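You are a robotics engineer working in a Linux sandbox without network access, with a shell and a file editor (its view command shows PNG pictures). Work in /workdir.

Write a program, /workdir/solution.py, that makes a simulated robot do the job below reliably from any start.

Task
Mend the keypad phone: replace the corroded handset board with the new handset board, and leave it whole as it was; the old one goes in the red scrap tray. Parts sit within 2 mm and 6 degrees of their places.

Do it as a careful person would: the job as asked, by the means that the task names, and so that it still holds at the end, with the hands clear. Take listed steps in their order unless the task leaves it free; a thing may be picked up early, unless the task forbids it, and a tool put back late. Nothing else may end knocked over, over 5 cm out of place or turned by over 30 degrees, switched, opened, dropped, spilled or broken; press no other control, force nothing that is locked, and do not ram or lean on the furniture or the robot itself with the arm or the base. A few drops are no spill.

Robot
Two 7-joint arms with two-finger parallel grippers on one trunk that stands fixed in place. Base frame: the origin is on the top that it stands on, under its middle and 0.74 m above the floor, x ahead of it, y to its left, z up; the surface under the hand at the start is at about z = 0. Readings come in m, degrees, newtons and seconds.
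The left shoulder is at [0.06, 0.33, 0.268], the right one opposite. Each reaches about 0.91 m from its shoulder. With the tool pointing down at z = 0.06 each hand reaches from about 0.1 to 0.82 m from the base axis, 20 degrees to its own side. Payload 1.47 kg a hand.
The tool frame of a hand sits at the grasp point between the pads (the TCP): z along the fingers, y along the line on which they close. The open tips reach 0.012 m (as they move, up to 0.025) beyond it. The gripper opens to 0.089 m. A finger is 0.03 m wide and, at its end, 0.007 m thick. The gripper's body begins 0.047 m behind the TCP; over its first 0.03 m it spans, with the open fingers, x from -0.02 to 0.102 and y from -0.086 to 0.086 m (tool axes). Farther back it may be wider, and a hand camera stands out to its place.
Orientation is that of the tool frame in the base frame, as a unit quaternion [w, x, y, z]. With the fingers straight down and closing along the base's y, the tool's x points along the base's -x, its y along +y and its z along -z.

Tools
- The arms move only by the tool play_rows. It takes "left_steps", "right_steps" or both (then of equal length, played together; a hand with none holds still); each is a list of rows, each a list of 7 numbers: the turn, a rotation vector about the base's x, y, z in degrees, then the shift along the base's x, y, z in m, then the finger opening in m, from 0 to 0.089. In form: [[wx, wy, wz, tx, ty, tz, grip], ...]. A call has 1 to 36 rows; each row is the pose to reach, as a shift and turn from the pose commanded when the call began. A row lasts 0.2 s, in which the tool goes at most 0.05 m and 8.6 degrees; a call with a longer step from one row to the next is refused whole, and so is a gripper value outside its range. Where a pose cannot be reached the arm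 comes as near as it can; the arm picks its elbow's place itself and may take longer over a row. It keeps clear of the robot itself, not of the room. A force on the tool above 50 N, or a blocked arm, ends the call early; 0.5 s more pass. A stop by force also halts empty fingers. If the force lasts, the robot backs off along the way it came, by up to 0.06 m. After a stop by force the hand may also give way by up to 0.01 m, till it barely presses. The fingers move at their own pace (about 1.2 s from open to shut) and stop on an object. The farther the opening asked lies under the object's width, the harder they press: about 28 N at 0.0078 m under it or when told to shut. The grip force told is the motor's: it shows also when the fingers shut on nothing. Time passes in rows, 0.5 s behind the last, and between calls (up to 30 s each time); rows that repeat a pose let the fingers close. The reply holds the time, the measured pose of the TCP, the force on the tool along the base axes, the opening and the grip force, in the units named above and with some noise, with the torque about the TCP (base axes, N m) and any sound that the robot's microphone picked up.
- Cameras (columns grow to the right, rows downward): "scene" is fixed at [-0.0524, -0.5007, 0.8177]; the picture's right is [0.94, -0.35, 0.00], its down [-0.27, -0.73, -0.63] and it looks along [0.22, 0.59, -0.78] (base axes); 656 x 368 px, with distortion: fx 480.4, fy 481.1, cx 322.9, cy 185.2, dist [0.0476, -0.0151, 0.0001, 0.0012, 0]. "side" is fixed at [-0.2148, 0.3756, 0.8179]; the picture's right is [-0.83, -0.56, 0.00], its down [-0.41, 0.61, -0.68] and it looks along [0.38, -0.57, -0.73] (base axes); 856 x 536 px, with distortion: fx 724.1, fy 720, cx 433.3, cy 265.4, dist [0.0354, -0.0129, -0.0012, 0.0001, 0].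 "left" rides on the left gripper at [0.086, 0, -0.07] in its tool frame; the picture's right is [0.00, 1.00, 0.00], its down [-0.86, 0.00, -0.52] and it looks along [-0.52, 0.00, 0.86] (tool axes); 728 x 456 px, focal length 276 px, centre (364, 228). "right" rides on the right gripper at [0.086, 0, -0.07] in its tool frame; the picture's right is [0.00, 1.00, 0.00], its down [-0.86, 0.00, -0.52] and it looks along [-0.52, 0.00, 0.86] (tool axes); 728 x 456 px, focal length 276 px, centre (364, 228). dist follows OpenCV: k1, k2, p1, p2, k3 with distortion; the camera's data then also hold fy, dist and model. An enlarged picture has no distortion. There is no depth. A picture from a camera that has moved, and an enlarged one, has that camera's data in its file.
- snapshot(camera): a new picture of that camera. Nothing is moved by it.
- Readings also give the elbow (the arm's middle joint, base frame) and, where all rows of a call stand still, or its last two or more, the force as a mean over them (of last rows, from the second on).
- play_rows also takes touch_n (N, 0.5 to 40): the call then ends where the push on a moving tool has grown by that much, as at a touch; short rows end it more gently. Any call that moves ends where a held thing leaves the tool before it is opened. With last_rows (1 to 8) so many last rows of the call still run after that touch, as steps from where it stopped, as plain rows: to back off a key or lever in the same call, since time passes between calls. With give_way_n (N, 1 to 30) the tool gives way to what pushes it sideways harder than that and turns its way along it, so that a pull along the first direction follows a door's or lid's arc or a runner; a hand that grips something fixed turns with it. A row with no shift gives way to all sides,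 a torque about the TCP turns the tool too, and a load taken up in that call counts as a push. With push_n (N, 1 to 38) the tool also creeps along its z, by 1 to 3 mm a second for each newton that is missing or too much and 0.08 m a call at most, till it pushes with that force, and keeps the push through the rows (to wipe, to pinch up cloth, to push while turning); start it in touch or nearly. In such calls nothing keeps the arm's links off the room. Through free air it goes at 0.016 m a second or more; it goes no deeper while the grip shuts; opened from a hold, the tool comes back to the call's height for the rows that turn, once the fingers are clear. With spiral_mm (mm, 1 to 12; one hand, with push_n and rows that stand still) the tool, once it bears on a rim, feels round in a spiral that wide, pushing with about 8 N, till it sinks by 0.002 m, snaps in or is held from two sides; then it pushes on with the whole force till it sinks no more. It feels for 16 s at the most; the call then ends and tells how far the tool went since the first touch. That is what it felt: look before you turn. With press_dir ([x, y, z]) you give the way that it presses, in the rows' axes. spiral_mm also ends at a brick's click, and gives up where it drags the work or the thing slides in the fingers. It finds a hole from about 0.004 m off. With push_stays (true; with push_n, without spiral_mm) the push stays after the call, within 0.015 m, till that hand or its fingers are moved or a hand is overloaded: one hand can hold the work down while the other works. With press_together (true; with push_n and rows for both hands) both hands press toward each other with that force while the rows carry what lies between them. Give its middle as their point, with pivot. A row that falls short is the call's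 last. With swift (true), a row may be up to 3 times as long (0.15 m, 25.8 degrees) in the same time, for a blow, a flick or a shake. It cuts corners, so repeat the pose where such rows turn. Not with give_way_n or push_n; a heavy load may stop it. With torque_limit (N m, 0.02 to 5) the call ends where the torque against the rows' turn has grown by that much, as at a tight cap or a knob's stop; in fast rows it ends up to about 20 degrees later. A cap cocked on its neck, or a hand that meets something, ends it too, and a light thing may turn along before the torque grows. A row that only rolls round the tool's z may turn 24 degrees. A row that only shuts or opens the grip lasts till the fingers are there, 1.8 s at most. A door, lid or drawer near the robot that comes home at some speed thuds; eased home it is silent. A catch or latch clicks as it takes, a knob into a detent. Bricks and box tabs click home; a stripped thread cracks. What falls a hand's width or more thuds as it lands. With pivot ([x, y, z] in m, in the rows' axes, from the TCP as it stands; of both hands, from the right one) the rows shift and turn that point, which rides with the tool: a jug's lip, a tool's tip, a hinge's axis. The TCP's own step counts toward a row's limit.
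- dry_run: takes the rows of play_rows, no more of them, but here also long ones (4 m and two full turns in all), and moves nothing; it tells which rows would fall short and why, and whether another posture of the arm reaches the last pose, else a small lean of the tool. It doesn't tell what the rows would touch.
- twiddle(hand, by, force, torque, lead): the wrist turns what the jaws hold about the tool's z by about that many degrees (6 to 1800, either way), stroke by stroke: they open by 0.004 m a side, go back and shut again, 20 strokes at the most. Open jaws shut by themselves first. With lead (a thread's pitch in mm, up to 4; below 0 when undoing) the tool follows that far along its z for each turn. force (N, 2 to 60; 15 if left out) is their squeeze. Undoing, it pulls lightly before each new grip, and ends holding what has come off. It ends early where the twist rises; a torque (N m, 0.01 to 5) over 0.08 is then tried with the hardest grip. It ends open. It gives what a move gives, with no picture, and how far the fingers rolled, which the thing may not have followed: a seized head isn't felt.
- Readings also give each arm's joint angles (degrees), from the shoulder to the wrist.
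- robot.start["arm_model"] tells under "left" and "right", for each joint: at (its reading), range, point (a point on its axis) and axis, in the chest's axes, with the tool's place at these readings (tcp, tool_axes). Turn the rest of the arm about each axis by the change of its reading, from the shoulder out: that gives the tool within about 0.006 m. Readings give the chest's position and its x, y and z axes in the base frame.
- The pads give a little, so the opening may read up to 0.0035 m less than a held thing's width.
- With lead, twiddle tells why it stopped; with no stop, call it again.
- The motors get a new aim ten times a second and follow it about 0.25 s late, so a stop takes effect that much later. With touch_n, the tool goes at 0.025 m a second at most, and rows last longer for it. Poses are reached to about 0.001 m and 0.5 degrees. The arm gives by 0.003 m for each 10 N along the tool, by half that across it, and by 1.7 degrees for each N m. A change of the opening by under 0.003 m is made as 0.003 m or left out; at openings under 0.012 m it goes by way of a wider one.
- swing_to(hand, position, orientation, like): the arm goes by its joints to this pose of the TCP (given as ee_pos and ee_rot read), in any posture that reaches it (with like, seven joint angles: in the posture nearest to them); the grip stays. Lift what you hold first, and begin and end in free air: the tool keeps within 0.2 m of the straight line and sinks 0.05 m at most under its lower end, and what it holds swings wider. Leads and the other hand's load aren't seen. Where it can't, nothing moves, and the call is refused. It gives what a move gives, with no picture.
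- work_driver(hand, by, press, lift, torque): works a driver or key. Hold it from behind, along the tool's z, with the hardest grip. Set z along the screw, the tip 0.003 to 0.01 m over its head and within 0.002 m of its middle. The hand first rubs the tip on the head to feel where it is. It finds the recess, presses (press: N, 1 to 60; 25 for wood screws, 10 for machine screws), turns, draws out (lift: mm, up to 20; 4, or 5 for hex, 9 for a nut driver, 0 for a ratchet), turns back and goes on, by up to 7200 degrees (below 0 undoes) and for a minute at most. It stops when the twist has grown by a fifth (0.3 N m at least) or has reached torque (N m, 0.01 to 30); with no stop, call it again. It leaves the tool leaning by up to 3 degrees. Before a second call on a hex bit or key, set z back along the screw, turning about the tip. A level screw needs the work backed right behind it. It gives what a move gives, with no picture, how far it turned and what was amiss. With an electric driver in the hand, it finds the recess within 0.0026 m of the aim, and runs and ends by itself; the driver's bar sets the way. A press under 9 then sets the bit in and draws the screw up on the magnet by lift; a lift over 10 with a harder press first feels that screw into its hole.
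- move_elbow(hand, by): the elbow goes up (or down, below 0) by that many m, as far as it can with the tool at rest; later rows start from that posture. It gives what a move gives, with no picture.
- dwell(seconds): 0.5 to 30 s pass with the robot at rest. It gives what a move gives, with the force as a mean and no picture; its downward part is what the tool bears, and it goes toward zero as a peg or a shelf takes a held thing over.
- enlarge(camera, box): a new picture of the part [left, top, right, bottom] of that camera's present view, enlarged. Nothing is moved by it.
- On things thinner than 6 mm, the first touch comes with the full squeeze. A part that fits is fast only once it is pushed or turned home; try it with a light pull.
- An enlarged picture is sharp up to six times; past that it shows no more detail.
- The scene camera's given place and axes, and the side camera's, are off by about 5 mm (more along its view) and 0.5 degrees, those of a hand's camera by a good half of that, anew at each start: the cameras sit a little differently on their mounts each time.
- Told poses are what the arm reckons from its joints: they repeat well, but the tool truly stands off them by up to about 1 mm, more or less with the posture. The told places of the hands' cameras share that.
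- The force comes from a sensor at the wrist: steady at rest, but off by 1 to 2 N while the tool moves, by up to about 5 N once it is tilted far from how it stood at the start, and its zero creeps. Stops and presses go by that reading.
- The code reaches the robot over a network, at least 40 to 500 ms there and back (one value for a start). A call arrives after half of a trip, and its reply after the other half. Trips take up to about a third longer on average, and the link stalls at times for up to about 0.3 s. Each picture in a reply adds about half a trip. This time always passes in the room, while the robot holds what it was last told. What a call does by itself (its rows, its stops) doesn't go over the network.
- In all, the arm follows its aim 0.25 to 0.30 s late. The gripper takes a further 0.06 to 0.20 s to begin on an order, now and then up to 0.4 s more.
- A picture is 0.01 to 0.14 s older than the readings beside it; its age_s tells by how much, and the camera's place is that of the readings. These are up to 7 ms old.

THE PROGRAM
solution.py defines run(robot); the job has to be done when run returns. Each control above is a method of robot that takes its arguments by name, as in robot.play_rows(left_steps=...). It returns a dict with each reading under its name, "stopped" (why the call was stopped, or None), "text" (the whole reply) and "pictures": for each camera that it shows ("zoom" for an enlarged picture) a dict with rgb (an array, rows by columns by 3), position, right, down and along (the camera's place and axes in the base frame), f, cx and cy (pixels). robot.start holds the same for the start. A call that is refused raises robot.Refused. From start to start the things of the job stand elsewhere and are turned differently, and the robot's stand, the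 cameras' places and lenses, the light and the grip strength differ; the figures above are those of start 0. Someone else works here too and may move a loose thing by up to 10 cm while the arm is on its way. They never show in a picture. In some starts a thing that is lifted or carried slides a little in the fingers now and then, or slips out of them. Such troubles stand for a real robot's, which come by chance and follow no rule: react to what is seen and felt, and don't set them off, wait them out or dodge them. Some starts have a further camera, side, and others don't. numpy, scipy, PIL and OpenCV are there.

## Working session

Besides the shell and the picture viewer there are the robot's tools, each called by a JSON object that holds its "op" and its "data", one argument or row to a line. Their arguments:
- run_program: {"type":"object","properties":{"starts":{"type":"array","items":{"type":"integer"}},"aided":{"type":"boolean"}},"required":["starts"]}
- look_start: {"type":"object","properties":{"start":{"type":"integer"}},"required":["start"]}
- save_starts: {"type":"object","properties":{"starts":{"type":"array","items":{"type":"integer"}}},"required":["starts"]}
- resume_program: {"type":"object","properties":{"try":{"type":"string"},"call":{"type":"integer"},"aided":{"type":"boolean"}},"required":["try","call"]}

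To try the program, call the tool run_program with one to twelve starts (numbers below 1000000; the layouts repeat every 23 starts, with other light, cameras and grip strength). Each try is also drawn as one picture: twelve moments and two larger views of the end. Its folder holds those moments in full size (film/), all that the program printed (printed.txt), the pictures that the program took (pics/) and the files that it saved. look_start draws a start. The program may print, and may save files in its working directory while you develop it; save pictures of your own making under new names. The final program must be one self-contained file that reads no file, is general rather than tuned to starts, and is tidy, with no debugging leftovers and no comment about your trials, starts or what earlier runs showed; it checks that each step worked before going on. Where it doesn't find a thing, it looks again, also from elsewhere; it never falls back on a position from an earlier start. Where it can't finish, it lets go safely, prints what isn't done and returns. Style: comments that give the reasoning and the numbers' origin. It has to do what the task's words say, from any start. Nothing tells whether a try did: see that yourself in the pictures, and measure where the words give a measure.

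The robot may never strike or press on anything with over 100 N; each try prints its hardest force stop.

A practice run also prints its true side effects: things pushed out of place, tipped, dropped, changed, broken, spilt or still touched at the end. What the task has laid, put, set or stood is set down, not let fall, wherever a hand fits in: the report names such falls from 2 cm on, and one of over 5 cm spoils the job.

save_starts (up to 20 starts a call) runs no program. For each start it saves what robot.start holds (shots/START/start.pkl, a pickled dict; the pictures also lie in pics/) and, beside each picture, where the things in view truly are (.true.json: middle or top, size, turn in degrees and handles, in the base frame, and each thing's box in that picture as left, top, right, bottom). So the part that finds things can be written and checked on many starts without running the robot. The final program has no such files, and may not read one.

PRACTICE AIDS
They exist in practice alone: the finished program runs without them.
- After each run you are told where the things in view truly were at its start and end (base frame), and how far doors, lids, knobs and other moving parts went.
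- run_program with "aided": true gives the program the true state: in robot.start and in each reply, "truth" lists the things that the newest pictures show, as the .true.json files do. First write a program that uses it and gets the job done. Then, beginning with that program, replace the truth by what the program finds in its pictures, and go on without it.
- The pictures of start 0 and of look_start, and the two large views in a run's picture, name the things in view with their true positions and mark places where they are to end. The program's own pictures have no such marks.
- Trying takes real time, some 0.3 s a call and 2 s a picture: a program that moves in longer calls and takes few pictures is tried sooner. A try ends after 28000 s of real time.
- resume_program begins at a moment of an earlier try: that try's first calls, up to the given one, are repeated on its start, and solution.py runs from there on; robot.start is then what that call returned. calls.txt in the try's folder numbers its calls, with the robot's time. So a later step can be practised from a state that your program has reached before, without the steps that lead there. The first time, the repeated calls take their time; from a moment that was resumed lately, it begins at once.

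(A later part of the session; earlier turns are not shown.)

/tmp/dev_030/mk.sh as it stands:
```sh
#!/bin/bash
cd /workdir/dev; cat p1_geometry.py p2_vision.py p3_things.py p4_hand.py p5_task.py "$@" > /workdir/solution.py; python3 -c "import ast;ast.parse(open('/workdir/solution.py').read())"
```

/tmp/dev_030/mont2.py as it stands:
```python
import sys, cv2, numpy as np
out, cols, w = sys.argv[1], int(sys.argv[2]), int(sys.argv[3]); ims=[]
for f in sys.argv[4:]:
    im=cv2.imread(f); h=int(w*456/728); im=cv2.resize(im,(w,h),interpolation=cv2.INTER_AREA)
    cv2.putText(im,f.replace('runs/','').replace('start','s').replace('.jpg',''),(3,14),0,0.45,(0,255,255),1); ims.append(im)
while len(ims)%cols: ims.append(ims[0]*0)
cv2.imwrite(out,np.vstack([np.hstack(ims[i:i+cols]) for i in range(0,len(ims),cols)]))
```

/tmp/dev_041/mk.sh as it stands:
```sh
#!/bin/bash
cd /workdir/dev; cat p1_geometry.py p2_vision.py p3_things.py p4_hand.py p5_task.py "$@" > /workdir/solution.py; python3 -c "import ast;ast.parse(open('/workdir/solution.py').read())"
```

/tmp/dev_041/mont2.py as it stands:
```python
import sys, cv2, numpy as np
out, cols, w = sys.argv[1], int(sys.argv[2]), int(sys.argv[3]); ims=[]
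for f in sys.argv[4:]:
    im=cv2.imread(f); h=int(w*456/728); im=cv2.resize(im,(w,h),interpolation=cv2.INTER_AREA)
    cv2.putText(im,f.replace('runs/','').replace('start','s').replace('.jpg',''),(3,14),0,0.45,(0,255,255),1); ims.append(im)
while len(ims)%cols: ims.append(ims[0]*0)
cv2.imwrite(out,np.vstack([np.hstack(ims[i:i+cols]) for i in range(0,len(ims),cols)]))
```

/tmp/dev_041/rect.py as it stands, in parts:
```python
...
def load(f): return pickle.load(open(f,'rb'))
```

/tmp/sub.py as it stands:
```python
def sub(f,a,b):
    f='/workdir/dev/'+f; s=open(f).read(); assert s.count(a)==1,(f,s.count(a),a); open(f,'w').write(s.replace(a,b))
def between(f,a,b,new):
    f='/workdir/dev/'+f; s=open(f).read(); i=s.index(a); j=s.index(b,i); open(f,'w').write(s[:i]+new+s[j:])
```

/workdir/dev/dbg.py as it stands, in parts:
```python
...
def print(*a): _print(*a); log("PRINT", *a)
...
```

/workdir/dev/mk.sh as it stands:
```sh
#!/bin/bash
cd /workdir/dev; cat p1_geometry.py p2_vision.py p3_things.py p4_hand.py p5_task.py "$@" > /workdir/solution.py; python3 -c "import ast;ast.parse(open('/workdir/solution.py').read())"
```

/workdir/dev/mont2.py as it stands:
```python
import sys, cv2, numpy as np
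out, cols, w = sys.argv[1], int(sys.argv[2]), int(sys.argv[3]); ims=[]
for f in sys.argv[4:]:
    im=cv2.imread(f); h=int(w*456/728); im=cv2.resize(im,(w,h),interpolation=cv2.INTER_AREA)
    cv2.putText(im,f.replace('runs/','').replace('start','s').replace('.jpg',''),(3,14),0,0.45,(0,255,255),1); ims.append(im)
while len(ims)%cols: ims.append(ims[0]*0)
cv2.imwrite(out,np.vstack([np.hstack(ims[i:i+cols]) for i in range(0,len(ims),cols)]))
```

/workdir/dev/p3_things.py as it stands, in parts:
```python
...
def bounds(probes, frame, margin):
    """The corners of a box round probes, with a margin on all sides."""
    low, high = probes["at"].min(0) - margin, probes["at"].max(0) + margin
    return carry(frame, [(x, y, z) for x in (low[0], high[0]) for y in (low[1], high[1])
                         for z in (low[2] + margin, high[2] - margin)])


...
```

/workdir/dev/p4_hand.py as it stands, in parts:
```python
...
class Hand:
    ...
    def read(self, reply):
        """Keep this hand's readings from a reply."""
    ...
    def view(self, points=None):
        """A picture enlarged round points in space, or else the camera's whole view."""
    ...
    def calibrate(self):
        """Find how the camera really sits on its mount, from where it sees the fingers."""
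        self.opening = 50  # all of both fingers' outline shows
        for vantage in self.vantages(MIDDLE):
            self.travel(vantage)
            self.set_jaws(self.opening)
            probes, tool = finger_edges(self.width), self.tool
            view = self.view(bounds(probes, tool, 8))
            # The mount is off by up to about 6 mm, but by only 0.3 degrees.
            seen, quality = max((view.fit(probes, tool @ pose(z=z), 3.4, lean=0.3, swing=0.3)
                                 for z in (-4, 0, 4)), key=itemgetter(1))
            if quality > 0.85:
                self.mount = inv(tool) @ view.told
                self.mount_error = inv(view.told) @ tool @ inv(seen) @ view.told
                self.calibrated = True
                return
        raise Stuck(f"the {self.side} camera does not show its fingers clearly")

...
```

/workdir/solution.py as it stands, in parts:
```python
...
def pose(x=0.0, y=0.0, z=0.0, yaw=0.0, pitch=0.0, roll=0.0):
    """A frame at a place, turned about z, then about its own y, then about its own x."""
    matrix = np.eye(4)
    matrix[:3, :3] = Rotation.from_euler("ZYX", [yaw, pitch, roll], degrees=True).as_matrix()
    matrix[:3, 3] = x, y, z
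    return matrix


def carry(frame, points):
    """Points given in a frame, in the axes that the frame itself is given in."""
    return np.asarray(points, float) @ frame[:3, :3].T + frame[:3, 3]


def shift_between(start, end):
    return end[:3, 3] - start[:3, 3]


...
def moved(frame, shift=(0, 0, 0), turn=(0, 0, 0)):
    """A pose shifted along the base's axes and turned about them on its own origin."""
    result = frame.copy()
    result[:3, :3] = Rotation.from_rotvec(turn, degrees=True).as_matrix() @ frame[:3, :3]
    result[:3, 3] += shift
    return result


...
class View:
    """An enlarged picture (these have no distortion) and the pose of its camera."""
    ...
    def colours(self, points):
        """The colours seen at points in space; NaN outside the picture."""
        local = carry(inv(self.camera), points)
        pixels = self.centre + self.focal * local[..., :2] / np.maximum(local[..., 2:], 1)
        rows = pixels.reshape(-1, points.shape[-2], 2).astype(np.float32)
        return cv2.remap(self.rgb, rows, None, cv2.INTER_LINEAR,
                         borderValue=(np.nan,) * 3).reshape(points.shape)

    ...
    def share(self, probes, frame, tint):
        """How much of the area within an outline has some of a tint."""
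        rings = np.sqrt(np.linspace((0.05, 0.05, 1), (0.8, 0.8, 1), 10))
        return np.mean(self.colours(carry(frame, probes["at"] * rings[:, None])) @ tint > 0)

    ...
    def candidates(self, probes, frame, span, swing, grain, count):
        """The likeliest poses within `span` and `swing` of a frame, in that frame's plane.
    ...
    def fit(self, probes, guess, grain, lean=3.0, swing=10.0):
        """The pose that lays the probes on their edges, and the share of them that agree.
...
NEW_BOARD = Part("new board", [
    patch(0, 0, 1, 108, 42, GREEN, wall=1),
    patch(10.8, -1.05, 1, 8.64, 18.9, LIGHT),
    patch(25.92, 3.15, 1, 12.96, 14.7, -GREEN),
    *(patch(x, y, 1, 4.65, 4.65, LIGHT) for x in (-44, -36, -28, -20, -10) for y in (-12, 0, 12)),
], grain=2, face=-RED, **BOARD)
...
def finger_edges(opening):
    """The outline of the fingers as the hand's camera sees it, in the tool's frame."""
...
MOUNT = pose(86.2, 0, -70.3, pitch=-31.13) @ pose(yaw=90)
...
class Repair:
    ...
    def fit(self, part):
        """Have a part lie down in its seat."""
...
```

```bash
cd /workdir; P=runs/046_start70/pics; python3 dev/mont2.py /tmp/m70.png 2 728 $P/152_zoom.png $P/155_zoom.png $P/158_zoom.png $P/162_zoom.png $P/165_zoom.png $P/000_left.png; cat $P/152_zoom.json; ls $P | head; cat dev/cal3.py | head -60
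```

```text
{"position": [0.3203, -0.0001, 0.2587], "right": [-0.0018, -1.0, -0.0001], "down": [-0.8515, 0.0016, 0.5245], "along": [-0.5245, 0.0011, -0.8515], "f": 850.5, "cx": 364.0, "cy": 3.1, "age_s": 0.051}000_left.json
000_left.png
000_right.json
000_right.png
000_scene.json
000_scene.png
000_side.json
000_side.png
012_zoom.json
012_zoom.png
import sys; sys.path.insert(0,'/workdir/dev')
from cal2 import *
from scipy.sparse import lil_matrix
Z=7
CE=[((-52,-24,Z),(52,-24,Z)),((57,-19,Z),(57,19,Z)),((52,24,Z),(-52,24,Z)),((-57,19,Z),(-57,-19,Z)),
    ((41.3,14,Z),(41.3,-14,Z)),((6.7,-14,Z),(6.7,14,Z)),((8,15.8,Z),(40,15.8,Z)),((40,-15.8,Z),(8,-15.8,Z)),((-5.8,15,Z),(-5.8,-4,Z))]
GL=[(-18.8-8.5*r,y,8) for r in range(4) for y in (11.3,0,-11.3)]
def cobs(v,T,reach):
    out=[]
    for j,(a,b) in enumerate(CE):
        r=find_edge(v,T,a,b,red,reach,True)
        if r is not None and len(r[0]): out.append((j,)+r[:4])
    return out
D=[]
for s in range(4):
    F=[(View(load(f'/workdir/runs/008_start{s}/f{int(g*1000)}.pkl')),w) for g,w in ((0.089,0.0887),(0.05,0.05),(0.02,0.02))]
    V=[View(load(f'/workdir/runs/008_start{s}/z{k:02d}.pkl')) for k in range(11)]
    D.append((F,V))
NS=4+len(CE)+len(GL)*2+1
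x=np.zeros(NS+4*14)
for s in range(4): x[NS+14*s:NS+14*s+6]=load(f'/workdir/dev/cal{s}.pkl')
T0=pose(0.19,0,0.026)
for reach in (3,1.5):
    OB=[]
    for s,(F,V) in enumerate(D):
        y=x[NS+14*s:]; T=T0@small(y[6:12])
        for v in V+[f[0] for f in F]: v.cam=v.told@small(y[:6])
        OB.append(([fobs(v,w,1.5) for v,w in F],[cobs(v,T,reach) for v in V],[[(j,r) for j,g in enumerate(GL) if (r:=find_spot(v,T,g,4.6,dark,1.2)) is not None] for v in V]))
    def f(x,split=False):
        R=[]; gl=np.array(GL)+np.c_[x[4+len(CE):NS-1].reshape(-1,2),np.full(12,x[NS-1])]
        for s,((F,V),(fo,co,so)) in enumerate(zip(D,OB)):
            y=x[NS+14*s:]; T=T0@small(y[6:12]); K=small(y[:6])
            r=[2*res(v,v.told@K,v.told@inv(MOUNT),ob,x[:4]+np.array([1,0,-1,-1])*dw/2) for (v,w),ob,dw in zip(F,fo,(0,y[12],y[13]))]
            r+=[res(v,v.told@K,T,ob,x[4:]) for v,ob in zip(V,co)]
            r+=[2*((v.project(carry(T,gl[[j for j,_ in ob]]*MM),v.told@K)-np.array([q[1] for _,q in ob]))*0.17/v.f/MM).ravel() if ob else np.zeros(1) for v,ob in zip(V,so)]
            if split: print(s,y[:14],'\n   ',np.array([np.sqrt(np.mean(np.clip(q,-.5,.5)**2)) for q in r]),[len(o) for o in so])
            R+=r+[y[10:12]*1,y[12:14]*0.3]
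        return np.concatenate(R+[x[:4]*[.05,.05,.05,.05],[(x[0]*0+x[4+1]-x[4+3])*20,(x[4]-x[6])*20,x[1]*0+0],x[4:NS]*0.05,[10*np.mean([x[NS+14*s+8] for s in range(4)])]])
    x=least_squares(f,x,loss='soft_l1',f_scale=0.1,max_nfev=25).x
f(x,True); print('finger',x[:4]); print('cover',x[4:4+len(CE)]); print((np.array(GL)[:,:2]+x[4+len(CE):NS-1].reshape(-1,2)).T, x[NS-1])
for s in range(4): pickle.dump(x[NS+14*s:NS+14*s+6],open(f'/workdir/dev/calj{s}.pkl','wb'))
```

View /tmp/m70.png

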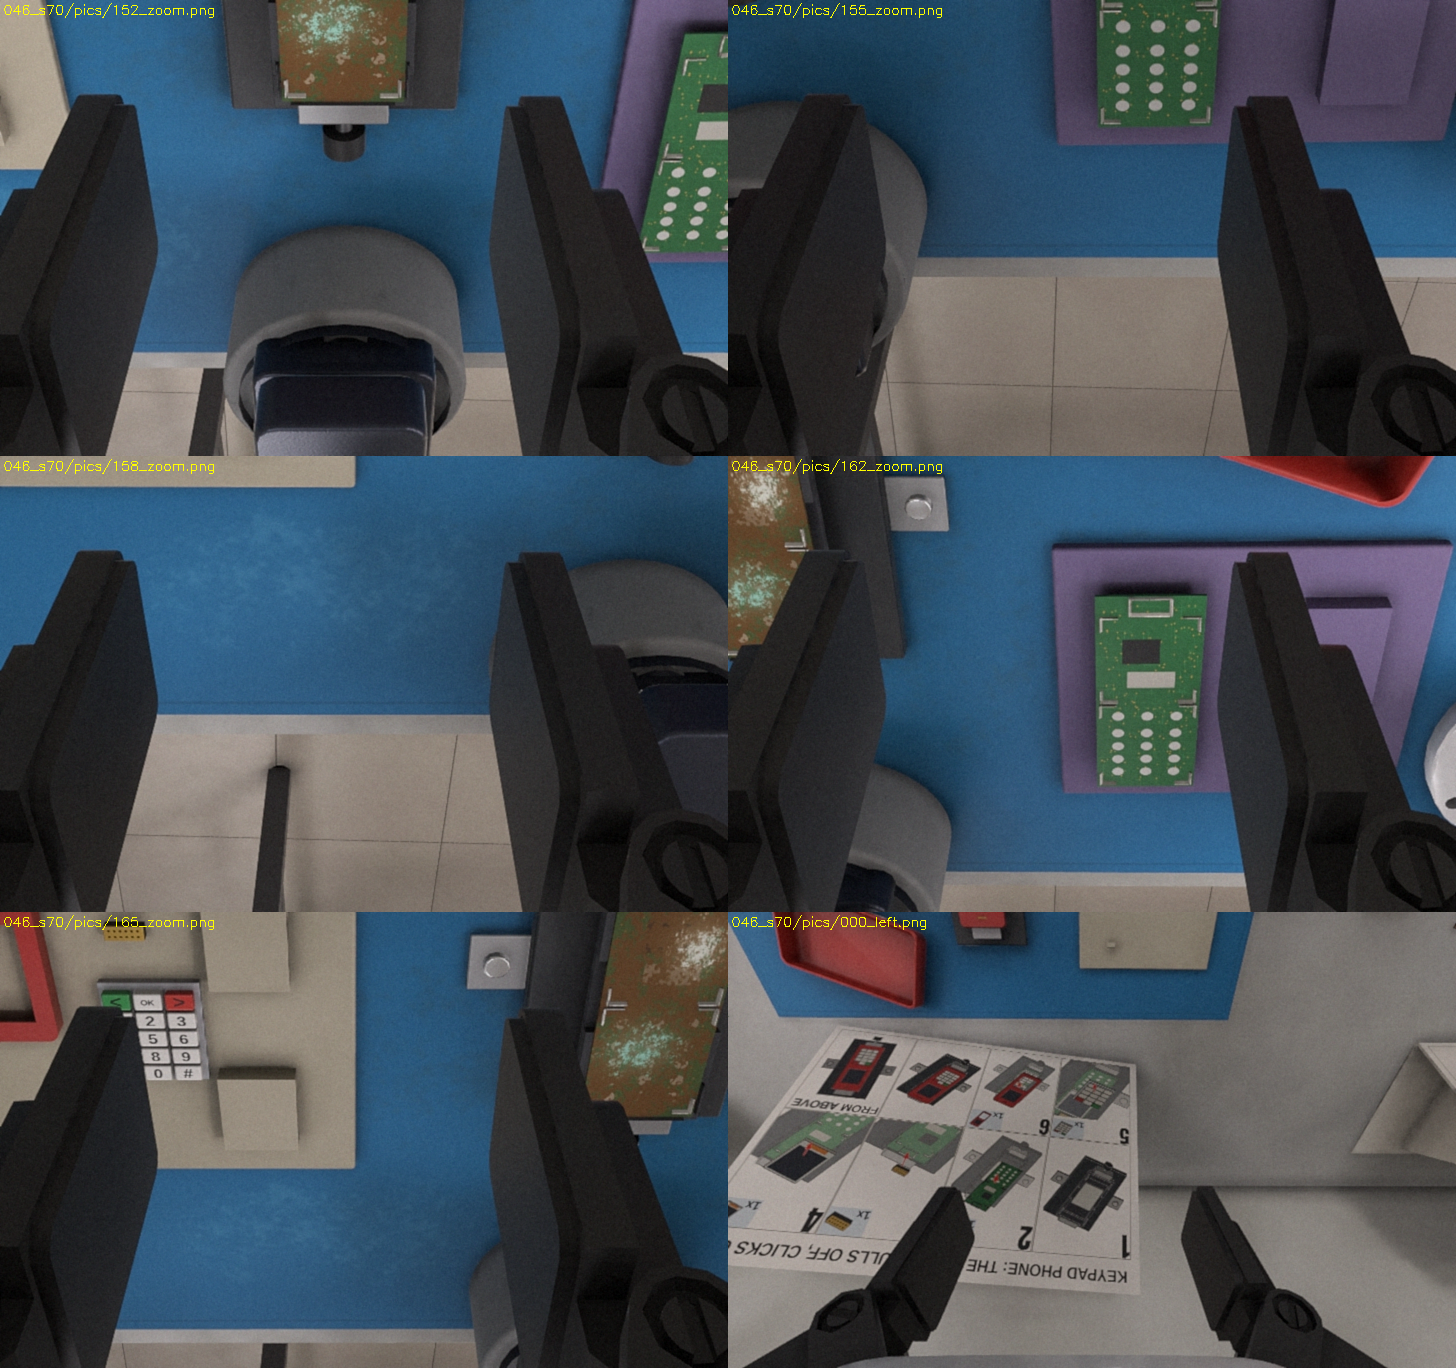

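```bash
cd /workdir; cat > /tmp/c70.py <<'E'
import sys, json, numpy as np, cv2
sys.path.insert(0,'/workdir')
from solution import *
def pic(f):
    d=json.load(open(f+'.json')); d['rgb']=cv2.imread(f+'.png')[...,::-1].copy(); return d
for n in (152,155,158,162,165):
    v=View(pic(f'runs/046_start70/pics/{n}_zoom'),np.eye(4))
    tool=v.told@inv(MOUNT); probes=finger_edges(50)
    for sh in [(0,0,-4),(0,0,0),(0,0,4),(0,-4,0),(0,4,0),(0,-4,-4),(0,-4,4)]:
        seen,q=v.fit(probes,tool@pose(*sh),3.4,lean=.3,swing=.3)
        print(n,sh,np.round((inv(tool)@seen)[:3,3],2),round(q,2))
E
python3 /tmp/c70.py
```

```text
152 (0, 0, -4) [ 1.87 -0.73 -2.93] 0.27
152 (0, 0, 0) [-6.01 -4.48 -5.22] 0.38
152 (0, 0, 4) [-5.93 -4.49  6.82] 0.5
152 (0, -4, 0) [ 1.6  -5.96 -0.58] 1.0
152 (0, 4, 0) [-11.27   6.1   -0.  ] 0.12
152 (0, -4, -4) [ 1.6  -5.96 -0.58] 1.0
152 (0, -4, 4) [ 1.6  -5.96 -0.58] 1.0
155 (0, 0, -4) [-5.93 -4.48 -5.29] 0.38
155 (0, 0, 0) [ 1.48 -5.92 -0.53] 0.85
155 (0, 0, 4) [-5.65 -4.41  7.53] 0.42
155 (0, -4, 0) [ 1.46 -5.91 -0.53] 0.85
155 (0, 4, 0) [-3.13 -0.65 -4.61] 0.12
155 (0, -4, -4) [ 1.46 -5.91 -0.53] 0.85
155 (0, -4, 4) [ 1.46 -5.91 -0.53] 0.85
158 (0, 0, -4) [-6.02 -4.48 -5.26] 0.35
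158 (0, 0, 0) [-6.03 -4.48 -5.25] 0.35
158 (0, 0, 4) [ 1.6  -5.96 -0.58] 1.0
158 (0, -4, 0) [ 1.6  -5.96 -0.58] 1.0
158 (0, 4, 0) [3.54 1.78 0.  ] 0.12
158 (0, -4, -4) [ 1.61 -5.96 -0.58] 1.0
158 (0, -4, 4) [ 1.6  -5.96 -0.58] 1.0
162 (0, 0, -4) [-5.97 -4.46 -5.32] 0.38
162 (0, 0, 0) [-4.37 -3.75  9.85] 0.5
162 (0, 0, 4) [-4.39 -3.75  9.92] 0.46
162 (0, -4, 0) [ 1.54 -5.94 -0.69] 0.85
162 (0, 4, 0) [-3.51  4.04 -3.89] 0.12
162 (0, -4, -4) [ 1.54 -5.94 -0.69] 0.85
162 (0, -4, 4) [ 1.54 -5.94 -0.69] 0.85
165 (0, 0, -4) [ 3.39 -0.33 -5.12] 0.23
165 (0, 0, 0) [-2.4  -2.93  4.05] 0.19
165 (0, 0, 4) [ 4.08 -2.46  2.72] 0.31
165 (0, -4, 0) [ 1.59 -5.95 -0.59] 0.92
165 (0, 4, 0) [-6.14  2.89  4.79] 0.35
165 (0, -4, -4) [ 1.59 -5.95 -0.59] 0.92
165 (0, -4, 4) [ 1.59 -5.95 -0.59] 0.92
```

```bash
cd /workdir; ls runs | sed 's/_start.*//' | sort | uniq -c | tail -25; grep -n -i -m5 "calib\|mount" runs/045_start55/log.txt dev/dbg.py | cut -c1-220; head -30 runs/046_start70/calls.txt; ls runs/046_start70/pics | head -20
```

```text
     12 022
      1 023
      1 024
      1 025
      2 026
      8 027
     12 028
      8 029
     12 030
      2 031
      1 032
      1 033
      1 034
      6 035
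      1 036
      1 037
      1 038
      1 039
      5 040
      5 041
     12 042
      1 043
      1 044
     12 045
     12 046
runs/045_start55/log.txt:15: > calibrate 
runs/045_start55/log.txt:251: > calibrate 
dev/dbg.py:41:        if name == "calibrate": log("    cal v%03d" % View.last.n, un(self.mount_error), un(self.mount), View.last.best)
dev/dbg.py:46:for _name in "look measure_hold calibrate find clasp seat touch_down bring_over release settle lower let_go swing press roll overturned_at shunt".split(): _wrap(_name)
1 1.1 s play_rows
2 6.3 s swing_to
3 7.5 s play_rows
4 12.8 s swing_to
5 13.9 s play_rows
6 16.5 s swing_to
7 20.5 s play_rows
8 21.8 s play_rows
9 22.0 s enlarge
10 24.3 s play_rows
11 24.5 s enlarge
12 27.8 s play_rows
13 28.0 s enlarge
14 29.8 s play_rows
15 29.9 s enlarge
16 32.6 s play_rows
17 32.9 s enlarge
18 38.9 s play_rows
19 39.1 s enlarge
20 42.1 s play_rows
21 42.4 s enlarge
22 43.9 s play_rows
23 45.8 s play_rows
24 49.4 s play_rows
25 49.6 s enlarge
26 51.5 s play_rows
27 53.9 s play_rows
28 55.4 s play_rows
29 55.6 s enlarge
30 59.2 s play_rows
000_left.json
000_left.png
000_right.json
000_right.png
000_scene.json
000_scene.png
000_side.json
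000_side.png
012_zoom.json
012_zoom.png
014_zoom.json
014_zoom.png
017_zoom.json
017_zoom.png
019_zoom.json
019_zoom.png
021_zoom.json
021_zoom.png
025_zoom.json
025_zoom.png
```

```bash
cd /workdir; grep -H " cal v" runs/0[2-4]*/log.txt | sed 's/runs\///; s/\/log.txt//' | cut -c1-170 | tail -8; cat > /tmp/cs.py <<'E'
import re,glob,numpy as np
R={}
for f in sorted(glob.glob('/workdir/runs/0[2-4]*/log.txt')):
    s=f.split('start')[1].split('/')[0]; k=0
    for l in open(f):
        if ' cal v' in l:
            m=re.findall(r'-?\d+\.?\d*(?:e-?\d+)?',l.split('cal v')[1][3:])
            R[(s,k)]=[float(x) for x in m[:6]]; k+=1
A=np.array(list(R.values())); print(len(A)); print('mean',A.mean(0).round(2)); print('sd',A.std(0).round(2)); print('max',np.abs(A).max(0).round(2))
print(np.sort(np.linalg.norm(A[:,:3],axis=1))[-15:].round(1))
E
python3 /tmp/cs.py
```

```text
045_start63:    cal v009 (0.22 1.80 -0.79|-0.05 0.00 0.02) (86.92 0.02 -70.45|90.09 -0.04 -31.11) [0.96, 0.96, 0.96]
045_start63:    cal v129 (-1.93 -1.81 1.26|-0.12 -0.08 0.04) (85.86 -0.52 -69.67|90.04 0.01 -31.17) [0.92, 0.92, 0.92]
045_start64:    cal v009 (-1.15 -1.11 3.16|0.19 0.10 0.03) (86.76 0.01 -70.37|90.07 0.03 -31.09) [1.0, 1.0, 1.0]
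045_start64:    cal v128 (-0.23 1.24 -5.23|-0.07 -0.08 0.02) (85.90 -0.20 -69.80|90.08 0.07 -31.12) [1.0, 1.0, 1.0]
045_start65:    cal v009 (-1.31 3.12 1.09|-0.05 0.04 0.03) (86.32 0.82 -70.08|90.07 -0.01 -31.22) [1.0, 1.0, 1.0]
045_start65:    cal v129 (4.14 0.88 -8.83|0.04 0.10 0.04) (85.89 -0.51 -68.92|89.99 0.04 -31.13) [0.42, 1.0, 1.0]
045_start66:    cal v009 (1.71 -2.97 -0.12|-0.13 -0.23 0.03) (85.72 -0.53 -70.44|90.02 0.11 -30.97) [1.0, 1.0, 1.0]
045_start66:    cal v127 (-1.70 -0.69 0.43|0.08 -0.08 0.03) (86.19 0.11 -69.82|90.04 0.19 -30.96) [1.0, 1.0, 1.0]
138
mean [ 0.03 -0.05  0.35 -0.01  0.    0.03]
sd [1.83 1.78 3.34 0.12 0.08 0.01]
max [ 4.56  4.39 10.13  0.38  0.23  0.05]
[ 6.4  6.4  6.8  6.9  7.   7.   7.3  7.6  7.7  7.8  8.3  8.5  8.9  9.8
 10.3]
```

```bash
cd /workdir; cat > /tmp/cap.py <<'E'
import sys, json, glob, time, numpy as np, cv2
sys.path.insert(0,'/workdir')
from solution import *
from multiprocessing import Pool
cv2.setNumThreads(1)
def pic(f):
    d=json.load(open(f+'.json')); d['rgb']=cv2.imread(f+'.png')[...,::-1].copy(); return d
F=[]
for f in sorted(glob.glob('runs/04[256]_*/pics/*_zoom.json')):
    d=json.load(open(f))
    if 835<d['f']<870 and abs(d['cx']-364)<6 and abs(d['cy'])<25 and abs(d['position'][2]-.26)<.006 and abs(d['position'][0]-.321)<.004: F.append(f[:-5])
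probes=finger_edges(50)
G={'old':[(0,0,z) for z in (-4,0,4)],'g4':list(product((-4,0,4),repeat=3)),'g5':list(product((-5,0,5),repeat=3)),'g6':list(product((-6,0,6),repeat=3))}
def best(v,tool,g): return max((v.fit(probes,tool@pose(*s),3.4,lean=.3,swing=.3) for s in g),key=itemgetter(1))
def job(a):
    i,f=a; rng=np.random.default_rng(i)
    v=View(pic(f),np.eye(4)); tool=v.told@inv(MOUNT)
    t=time.process_time(); true,q=best(v,tool,G['g5']); t=time.process_time()-t
    out=[]
    for _ in range(6):
        e=rng.normal(size=3)*(1.8,1.8,3.4)*2
        g=moved(tool,shift_between(tool,true)+v.told[:3,:3]@e); r=[]
        for k in G:
            s,qq=best(v,g,G[k]); err=norm(shift_between(s,true))
            r.append((qq>0.85 and err<.3, qq>0.85 and err>=.3))
        out.append(r)
    return q,t,out
if __name__=='__main__':
    print(len(F))
    with Pool() as p: R=p.map(job,list(enumerate(F)))
    print('quality',np.sort([r[0] for r in R]).round(2)[:15],'time',np.mean([r[1] for r in R]))
    O=np.array([r[2] for r in R if r[0]>.85]).reshape(-1,len(G),2); print(len(O)); print(dict(zip(G,O.mean(0).round(3).tolist())))
E
nproc; time OMP_NUM_THREADS=1 OPENBLAS_NUM_THREADS=1 python3 /tmp/cap.py
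```

```text
2
70
quality [0.92 0.92 0.92 0.96 0.96 0.96 0.96 0.96 0.96 0.96 0.96 0.96 0.96 1.
 1.  ] time 0.11914682741428538
420
{'old': [0.886, 0.0], 'g4': [0.99, 0.0], 'g5': [0.998, 0.0], 'g6': [1.0, 0.0]}
real	1m25.189s
user	2m42.711s
sys	0m0.231s
```

```bash
cd /workdir/dev; python3 - <<'E'
exec(open('/tmp/sub.py').read())
sub('p4_hand.py','''            view = self.view(bounds(probes, tool, 8))
            # The mount is off by up to about 6 mm, but by only 0.3 degrees.
            seen, quality = max((view.fit(probes, tool @ pose(z=z), 3.4, lean=0.3, swing=0.3)
                                 for z in (-4, 0, 4)), key=itemgetter(1))
''','''            view = self.view(bounds(probes, tool, 12))
            # The mount is off by about 3 mm and 0.3 degrees. A fit searches 5 mm round its
            # guess, so guesses 6 mm to all sides cover nearly four times that error.
            seen, quality = max((view.fit(probes, tool @ pose(*shift), 3.4, lean=0.3, swing=0.3)
                                 for shift in product((-6, 0, 6), repeat=3)), key=itemgetter(1))
''')
E
grep -n -A8 "bounds(probes, tool, 12)" p4_hand.py; cd ..; sed -n 135,215p runs/046_start78/calls.txt | awk '{printf "%s:%s:%s  ", $1,$2,$4}'; echo; ls runs/046_start78/pics | grep png | sed -n 48,80p | tr '\n' ' '
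```

```text
183:            view = self.view(bounds(probes, tool, 12))
184-            # The mount is off by about 3 mm and 0.3 degrees. A fit searches 5 mm round its
185-            # guess, so guesses 6 mm to all sides cover nearly four times that error.
186-            seen, quality = max((view.fit(probes, tool @ pose(*shift), 3.4, lean=0.3, swing=0.3)
187-                                 for shift in product((-6, 0, 6), repeat=3)), key=itemgetter(1))
188-            if quality > 0.85:
189-                self.mount = inv(tool) @ view.told
190-                self.mount_error = inv(view.told) @ tool @ inv(seen) @ view.told
191-                self.calibrated = True
135:257.4:play_rows  136:257.7:enlarge  137:263.6:play_rows  138:263.8:enlarge  139:264.5:enlarge  140:267.0:play_rows  141:271.0:play_rows  142:271.3:enlarge  143:273.1:play_rows  144:276.3:play_rows  145:280.7:play_rows  146:281.0:enlarge  147:285.7:play_rows  148:286.0:enlarge  149:290.7:play_rows  150:290.9:enlarge  151:298.9:play_rows  152:299.2:enlarge  153:302.5:play_rows  154:302.7:enlarge  155:305.1:play_rows  156:308.8:play_rows  157:309.1:enlarge  158:310.7:play_rows  159:313.7:play_rows  160:315.2:play_rows  161:315.5:enlarge  162:317.3:play_rows  163:319.5:play_rows  164:321.4:play_rows  165:323.4:play_rows  166:325.4:play_rows  167:327.4:play_rows  168:330.9:play_rows  169:331.2:enlarge  170:332.8:play_rows  171:335.7:play_rows  172:337.3:play_rows  173:337.5:enlarge  174:339.9:play_rows  175:342.0:play_rows  176:344.0:play_rows  177:345.9:play_rows  178:349.7:play_rows  179:349.9:enlarge  180:351.9:play_rows  181:354.3:play_rows  182:356.3:play_rows  183:356.5:enlarge  184:359.8:play_rows  185:360.1:enlarge  186:361.9:play_rows  187:362.1:enlarge  188:365.5:play_rows  189:367.1:play_rows  190:369.5:play_rows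  191:371.7:play_rows  192:371.9:enlarge  193:374.7:play_rows  194:377.3:swing_to  195:379.2:play_rows  196:381.8:swing_to  197:385.9:play_rows  198:386.1:enlarge  199:389.3:play_rows  200:389.6:enlarge  201:393.0:play_rows  202:393.2:enlarge  203:395.7:play_rows  204:397.7:play_rows  205:401.1:play_rows  206:401.3:enlarge  207:403.2:play_rows  208:405.6:play_rows  209:407.6:play_rows  210:407.8:enlarge  211:410.9:play_rows  212:411.1:enlarge  213:412.7:play_rows  214:414.7:play_rows  215:416.7:play_rows  
171_zoom.png 174_zoom.png 179_zoom.png 181_zoom.png 183_zoom.png 186_zoom.png 188_zoom.png 191_zoom.png 196_zoom.png 204_zoom.png 209_zoom.png 215_zoom.png 220_zoom.png 222_zoom.png 224_zoom.png 230_zoom.png 236_zoom.png 238_zoom.png 241_zoom.png 245_zoom.png 249_zoom.png 251_zoom.png 259_zoom.png 264_zoom.png 266_zoom.png 269_zoom.png 271_zoom.png 275_zoom.png 279_zoom.png 281_zoom.png 284_zoom.png 289_zoom.png 291_zoom.png 
```

```bash
cd /workdir; P=runs/046_start78/pics; python3 dev/mont2.py /tmp/m78.png 3 520 $P/{186,188,191,196,204,209,215,220,222}_zoom.png; for n in 186 188 191 196 204 209 215 220; do cat $P/${n}_zoom.json; echo; done
```

```text
{"position": [0.2353, -0.14, 0.2605], "right": [0.0026, -1.0, 0.0074], "down": [-0.8554, 0.0016, 0.5179], "along": [-0.5179, -0.0076, -0.8554], "f": 873.7, "cx": 345.0, "cy": 235.9, "age_s": 0.084}
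{"position": [0.1735, -0.1605, 0.1169], "right": [-0.1927, -0.9813, -0.0019], "down": [-0.717, 0.1395, 0.683], "along": [-0.6699, 0.133, -0.7305], "f": 626.2, "cx": 368.5, "cy": 285.9, "age_s": 0.1}
{"position": [0.173, -0.1595, 0.0879], "right": [-0.1931, -0.9811, 0.0043], "down": [-0.7129, 0.1434, 0.6865], "along": [-0.6742, 0.1295, -0.7271], "f": 602.3, "cx": 365.1, "cy": 207.3, "age_s": 0.092}
{"position": [0.1721, -0.1603, 0.1169], "right": [-0.1928, -0.9812, -0.003], "down": [-0.7171, 0.1388, 0.683], "along": [-0.6698, 0.1338, -0.7304], "f": 617.0, "cx": 367.4, "cy": 290.6, "age_s": 0.098}
{"position": [0.1617, -0.1584, 0.0886], "right": [-0.1998, -0.9799, -0.0023], "down": [-0.7169, 0.1445, 0.682], "along": [-0.668, 0.1379, -0.7313], "f": 518.0, "cx": 366.8, "cy": 255.2, "age_s": 0.112}
{"position": [0.1728, -0.159, 0.116], "right": [-0.1918, -0.9814, 0.0047], "down": [-0.7139, 0.1428, 0.6856], "along": [-0.6736, 0.1281, -0.728], "f": 620.2, "cx": 364.0, "cy": 288.7, "age_s": 0.084}
{"position": [0.152, -0.1564, 0.1236], "right": [-0.1956, -0.9807, -0.0036], "down": [-0.927, 0.1837, 0.3268], "along": [-0.3199, 0.0672, -0.9451], "f": 511.3, "cx": 364.9, "cy": 118.7, "age_s": 0.098}
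{"position": [0.152, -0.1555, 0.1529], "right": [-0.1871, -0.9824, -0.0034], "down": [-0.9286, 0.1757, 0.327], "along": [-0.3206, 0.0643, -0.9451], "f": 511.3, "cx": 363.1, "cy": 118.7, "age_s": 0.101}
```

View /tmp/m78.png

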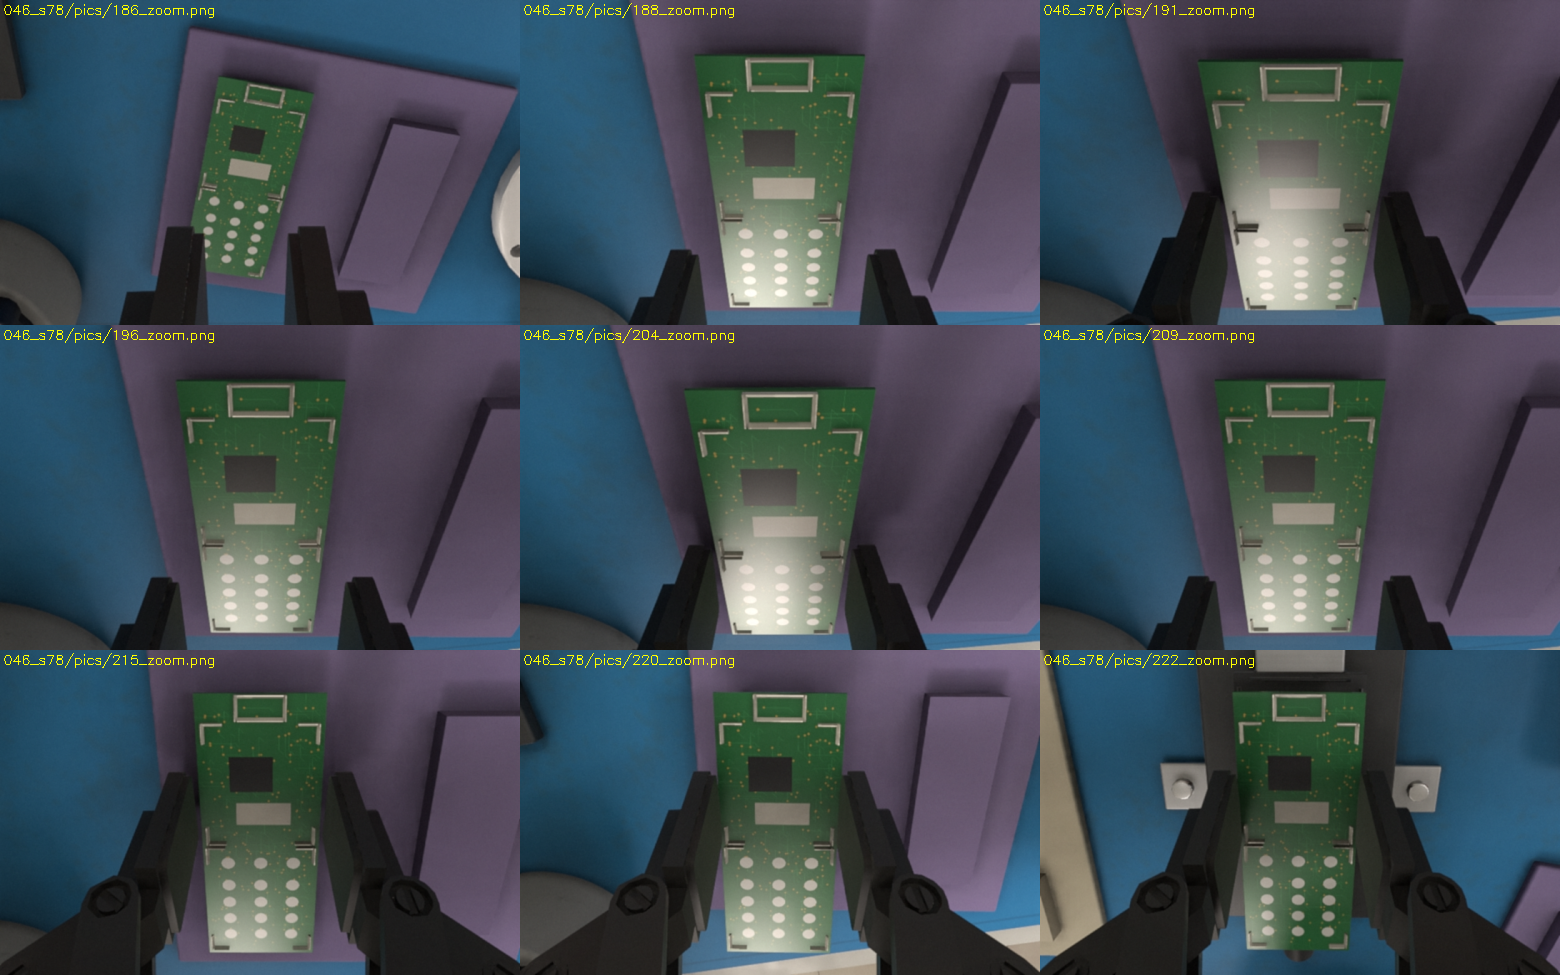

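```bash
cd /workdir; dev/mk.sh; cat > /tmp/c78.py <<'E'
import sys, json, numpy as np, cv2
sys.path.insert(0,'/workdir')
from solution import *
def pic(f):
    d=json.load(open(f+'.json')); d['rgb']=cv2.imread(f+'.png')[...,::-1].copy(); return d
for n in (188,191,196,204,209,215):
    v=View(pic(f'runs/046_start78/pics/{n}_zoom'),np.eye(4))
    T=NEW_BOARD; g=pose(74,-140,14,-11)
    seen,q=max((v.fit(T.probes,c,2) for c in [g,*v.candidates(T.probes,g,10,15,2,3)]),key=itemgetter(1))
    rings = np.sqrt(np.linspace((0.05, 0.05, 1), (0.8, 0.8, 1), 10))
    c=v.colours(carry(seen, T.probes["at"] * rings[:, None]))@T.face
    c4=v.colours(carry(seen, T.features[0]["at"] * rings[:, None]))@T.face
    print(n,seen[:3,3].round(1),round(q,2),'share',v.share(T.probes,seen,T.face).round(2),'mean',np.nanmean(c).round(1),'| outline only',np.mean(c4>0).round(2),np.nanmean(c4).round(1))
E
python3 /tmp/c78.py
```

```text
188 [  73.3 -139.8   11.1] 1.0 share 0.72 mean 7.4 | outline only 0.77 12.3
191 [  73.6 -140.4   11.4] 0.88 share 0.33 mean -0.8 | outline only 0.52 3.8
196 [  73.2 -140.2   11.3] 1.0 share 0.72 mean 7.0 | outline only 0.77 11.3
204 [  73.3 -140.1   11.2] 0.91 share 0.35 mean -0.0 | outline only 0.53 6.4
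209 [  73.2 -140.1   11.2] 1.0 share 0.72 mean 7.1 | outline only 0.76 11.4
215 [  74.7 -140.6   10.9] 1.0 share 0.76 mean 11.2 | outline only 0.81 14.8
```

```bash
cd /workdir; sed -n 1,50p dev/dbg.py; grep -n "look.*board" runs/045_start55/log.txt | head -5; grep -n -A1 "> look corroded" runs/045_start55/log.txt | head; sed -n 268,285p runs/045_start55/log.txt | cut -c1-200
```

```text
# ======================= development only
import pickle, traceback
_log = open("log.txt", "w"); _n = [0]; _clock = [0]
def log(*a): _log.write(" ".join(str(x) for x in a) + "\n"); _log.flush()
def un(T):
    if T is None: return "None"
    a = Rotation.from_matrix(T[:3, :3]).as_euler("ZYX", degrees=True)
    return "(%.2f %.2f %.2f|%.2f %.2f %.2f)" % (*T[:3, 3], *a)
def _fmt(a):
    if isinstance(a, Grip): return "G(t%d c%.0f p%d w%.0f a%.0f)" % (a.turn, a.corner, a.pitch, a.width, a.aside)
    return a.name if isinstance(a, Thing) else un(a) if isinstance(a, np.ndarray) and a.shape == (4, 4) else ("%.2f" % a if isinstance(a, float) else str(a))
_print = print
def print(*a): _print(*a); log("PRINT", *a)
_read = Hand.read
def read(self, reply):
    _read(self, reply); _clock[0] = reply["clock"]; s = self.side
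    _n[0] += reply is not self.robot.start
    extra = [l for l in reply["text"].split("\n") if not l.startswith(("left_", "right_", "clock", "chest", "stopped")) and "joints allow" not in l and l.strip()]
    self.F = reply[s + "_contact_force"]; self.J = reply[s + "_joint angles"]
    log("      #%d t%.0f" % (_n[0], reply["clock"]), s[0], un(self.tool @ DOWN), "F", self.F, "w%.1f" % self.width, self.squeeze, (reply.get("stopped") or "")[:90], *(extra if reply is not self.robot.start else []), "J", np.rint(self.J).astype(int).tolist())
Hand.read = read
_init = View.__init__
def init(self, picture, e):
    _init(self, picture, e); _n[0] += 1; self.n = _n[0]; self.best = []; View.last = self
    name = "v%03d" % _n[0]
    cv2.imwrite(name + ".jpg", picture["rgb"][:, :, ::-1], [1, 95])
    pickle.dump(({k: v for k, v in picture.items() if k != "rgb"}, e), open(name + ".pkl", "wb"))
View.__init__ = init
_fit = View.fit
def fit(self, *a, **k):
    r = _fit(self, *a, **k); self.best.append(round(float(r[1]), 2)); return r
View.fit = fit
def _wrap(name):
    f = getattr(Hand, name)
    def g(self, *a, **k):
        if name not in ("look", "measure_hold"): log("  " if name in ("settle", "lower", "inspect") else "", ">", name, *map(_fmt, a), k or "")
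        r = f(self, *a, **k)
        if name == "look": log("    look v%03d" % View.last.n, a[0].name, un(r), "q", max(View.last.best), len(View.last.best))
        if name == "measure_hold": log("    grip", un(inv(self.hold) @ DOWN))
        if name == "calibrate": log("    cal v%03d" % View.last.n, un(self.mount_error), un(self.mount), View.last.best)
        if name == "overturned_at": log("    spot v%03d" % View.last.n, un(r))
        if name == "swing": log("    J", self.J)
        return r
    setattr(Hand, name, g)
for _name in "look measure_hold calibrate find clasp seat touch_down bring_over release settle lower let_go swing press roll overturned_at shunt".split(): _wrap(_name)
_misfit = misfit
def misfit(*a):
    r = _misfit(*a); log("    misfit %.2f %.2f" % r); return r
_run = run
265:    look v133 corroded board (189.40 0.44 26.08|0.07 -0.34 -0.01) q 0.97 4
277:    look v137 corroded board (189.34 0.24 25.78|0.07 -0.30 -0.06) q 0.94 4
283:    look v141 corroded board (189.17 0.37 43.31|-0.03 -0.24 0.05) q 0.78 4
288:    look v143 corroded board (244.01 -194.57 42.48|-88.62 -0.09 -0.53) q 0.83 4
306:    look v153 corroded board (243.41 -195.44 5.87|-88.96 -0.43 -0.27) q 1.0 4
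    misfit 0.00 0.00
    misfit 0.01 0.32
 > clasp corroded board (189.40 0.44 26.08|0.07 0.00 0.00) G(t0 c11 p12 w42 a0) 
      #134 t252 l (190.50 -0.20 57.70|0.01 12.17 0.12) F [-0.4, -0.4, 0.6] w44.7 0.2  J [59, 1, 5, 147, 18, 39, 49]
   > settle (190.56 0.44 57.39|0.07 12.00 180.00) 
      #135 t254 l (190.60 0.20 57.50|0.22 12.06 -0.09) F [0.0, 0.0, 0.4] w44.7 0.1  J [58, 1, 5, 148, 18, 38, 50]
   > lower (190.56 0.44 49.59|0.07 12.00 180.00) 
      #136 t258 l (190.40 0.60 49.10|0.22 12.06 -0.09) F [0.0, -0.7, 0.4] w44.7 0.2  J [58, 2, 5, 148, 18, 37, 49]
    misfit 0.21 -0.00
    look v137 corroded board (189.34 0.24 25.78|0.07 -0.30 -0.06) q 0.94 4
    misfit 0.21 -0.00
      #138 t260 l (190.40 -0.10 49.40|0.13 11.71 0.13) F [-0.1, -0.7, 0.2] w42.0 24.1  J [59, 2, 6, 148, 17, 37, 50]
      #139 t263 l (190.20 0.00 55.00|0.13 11.71 0.13) F [-0.3, -0.1, 0.0] w42.0 24.2  J [59, 1, 6, 148, 17, 38, 50]
      #140 t265 l (190.40 0.10 66.50|0.13 11.71 0.13) F [-0.1, -0.5, -0.1] w42.0 24.3  J [58, -1, 6, 147, 16, 40, 51]
    misfit 0.45 0.38
    look v141 corroded board (189.17 0.37 43.31|-0.03 -0.24 0.05) q 0.78 4
    grip (1.43 -0.03 23.34|0.24 11.99 0.12)
 > bring_over (244.47 -193.34 6.84|-88.67 0.00 0.00) 
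```

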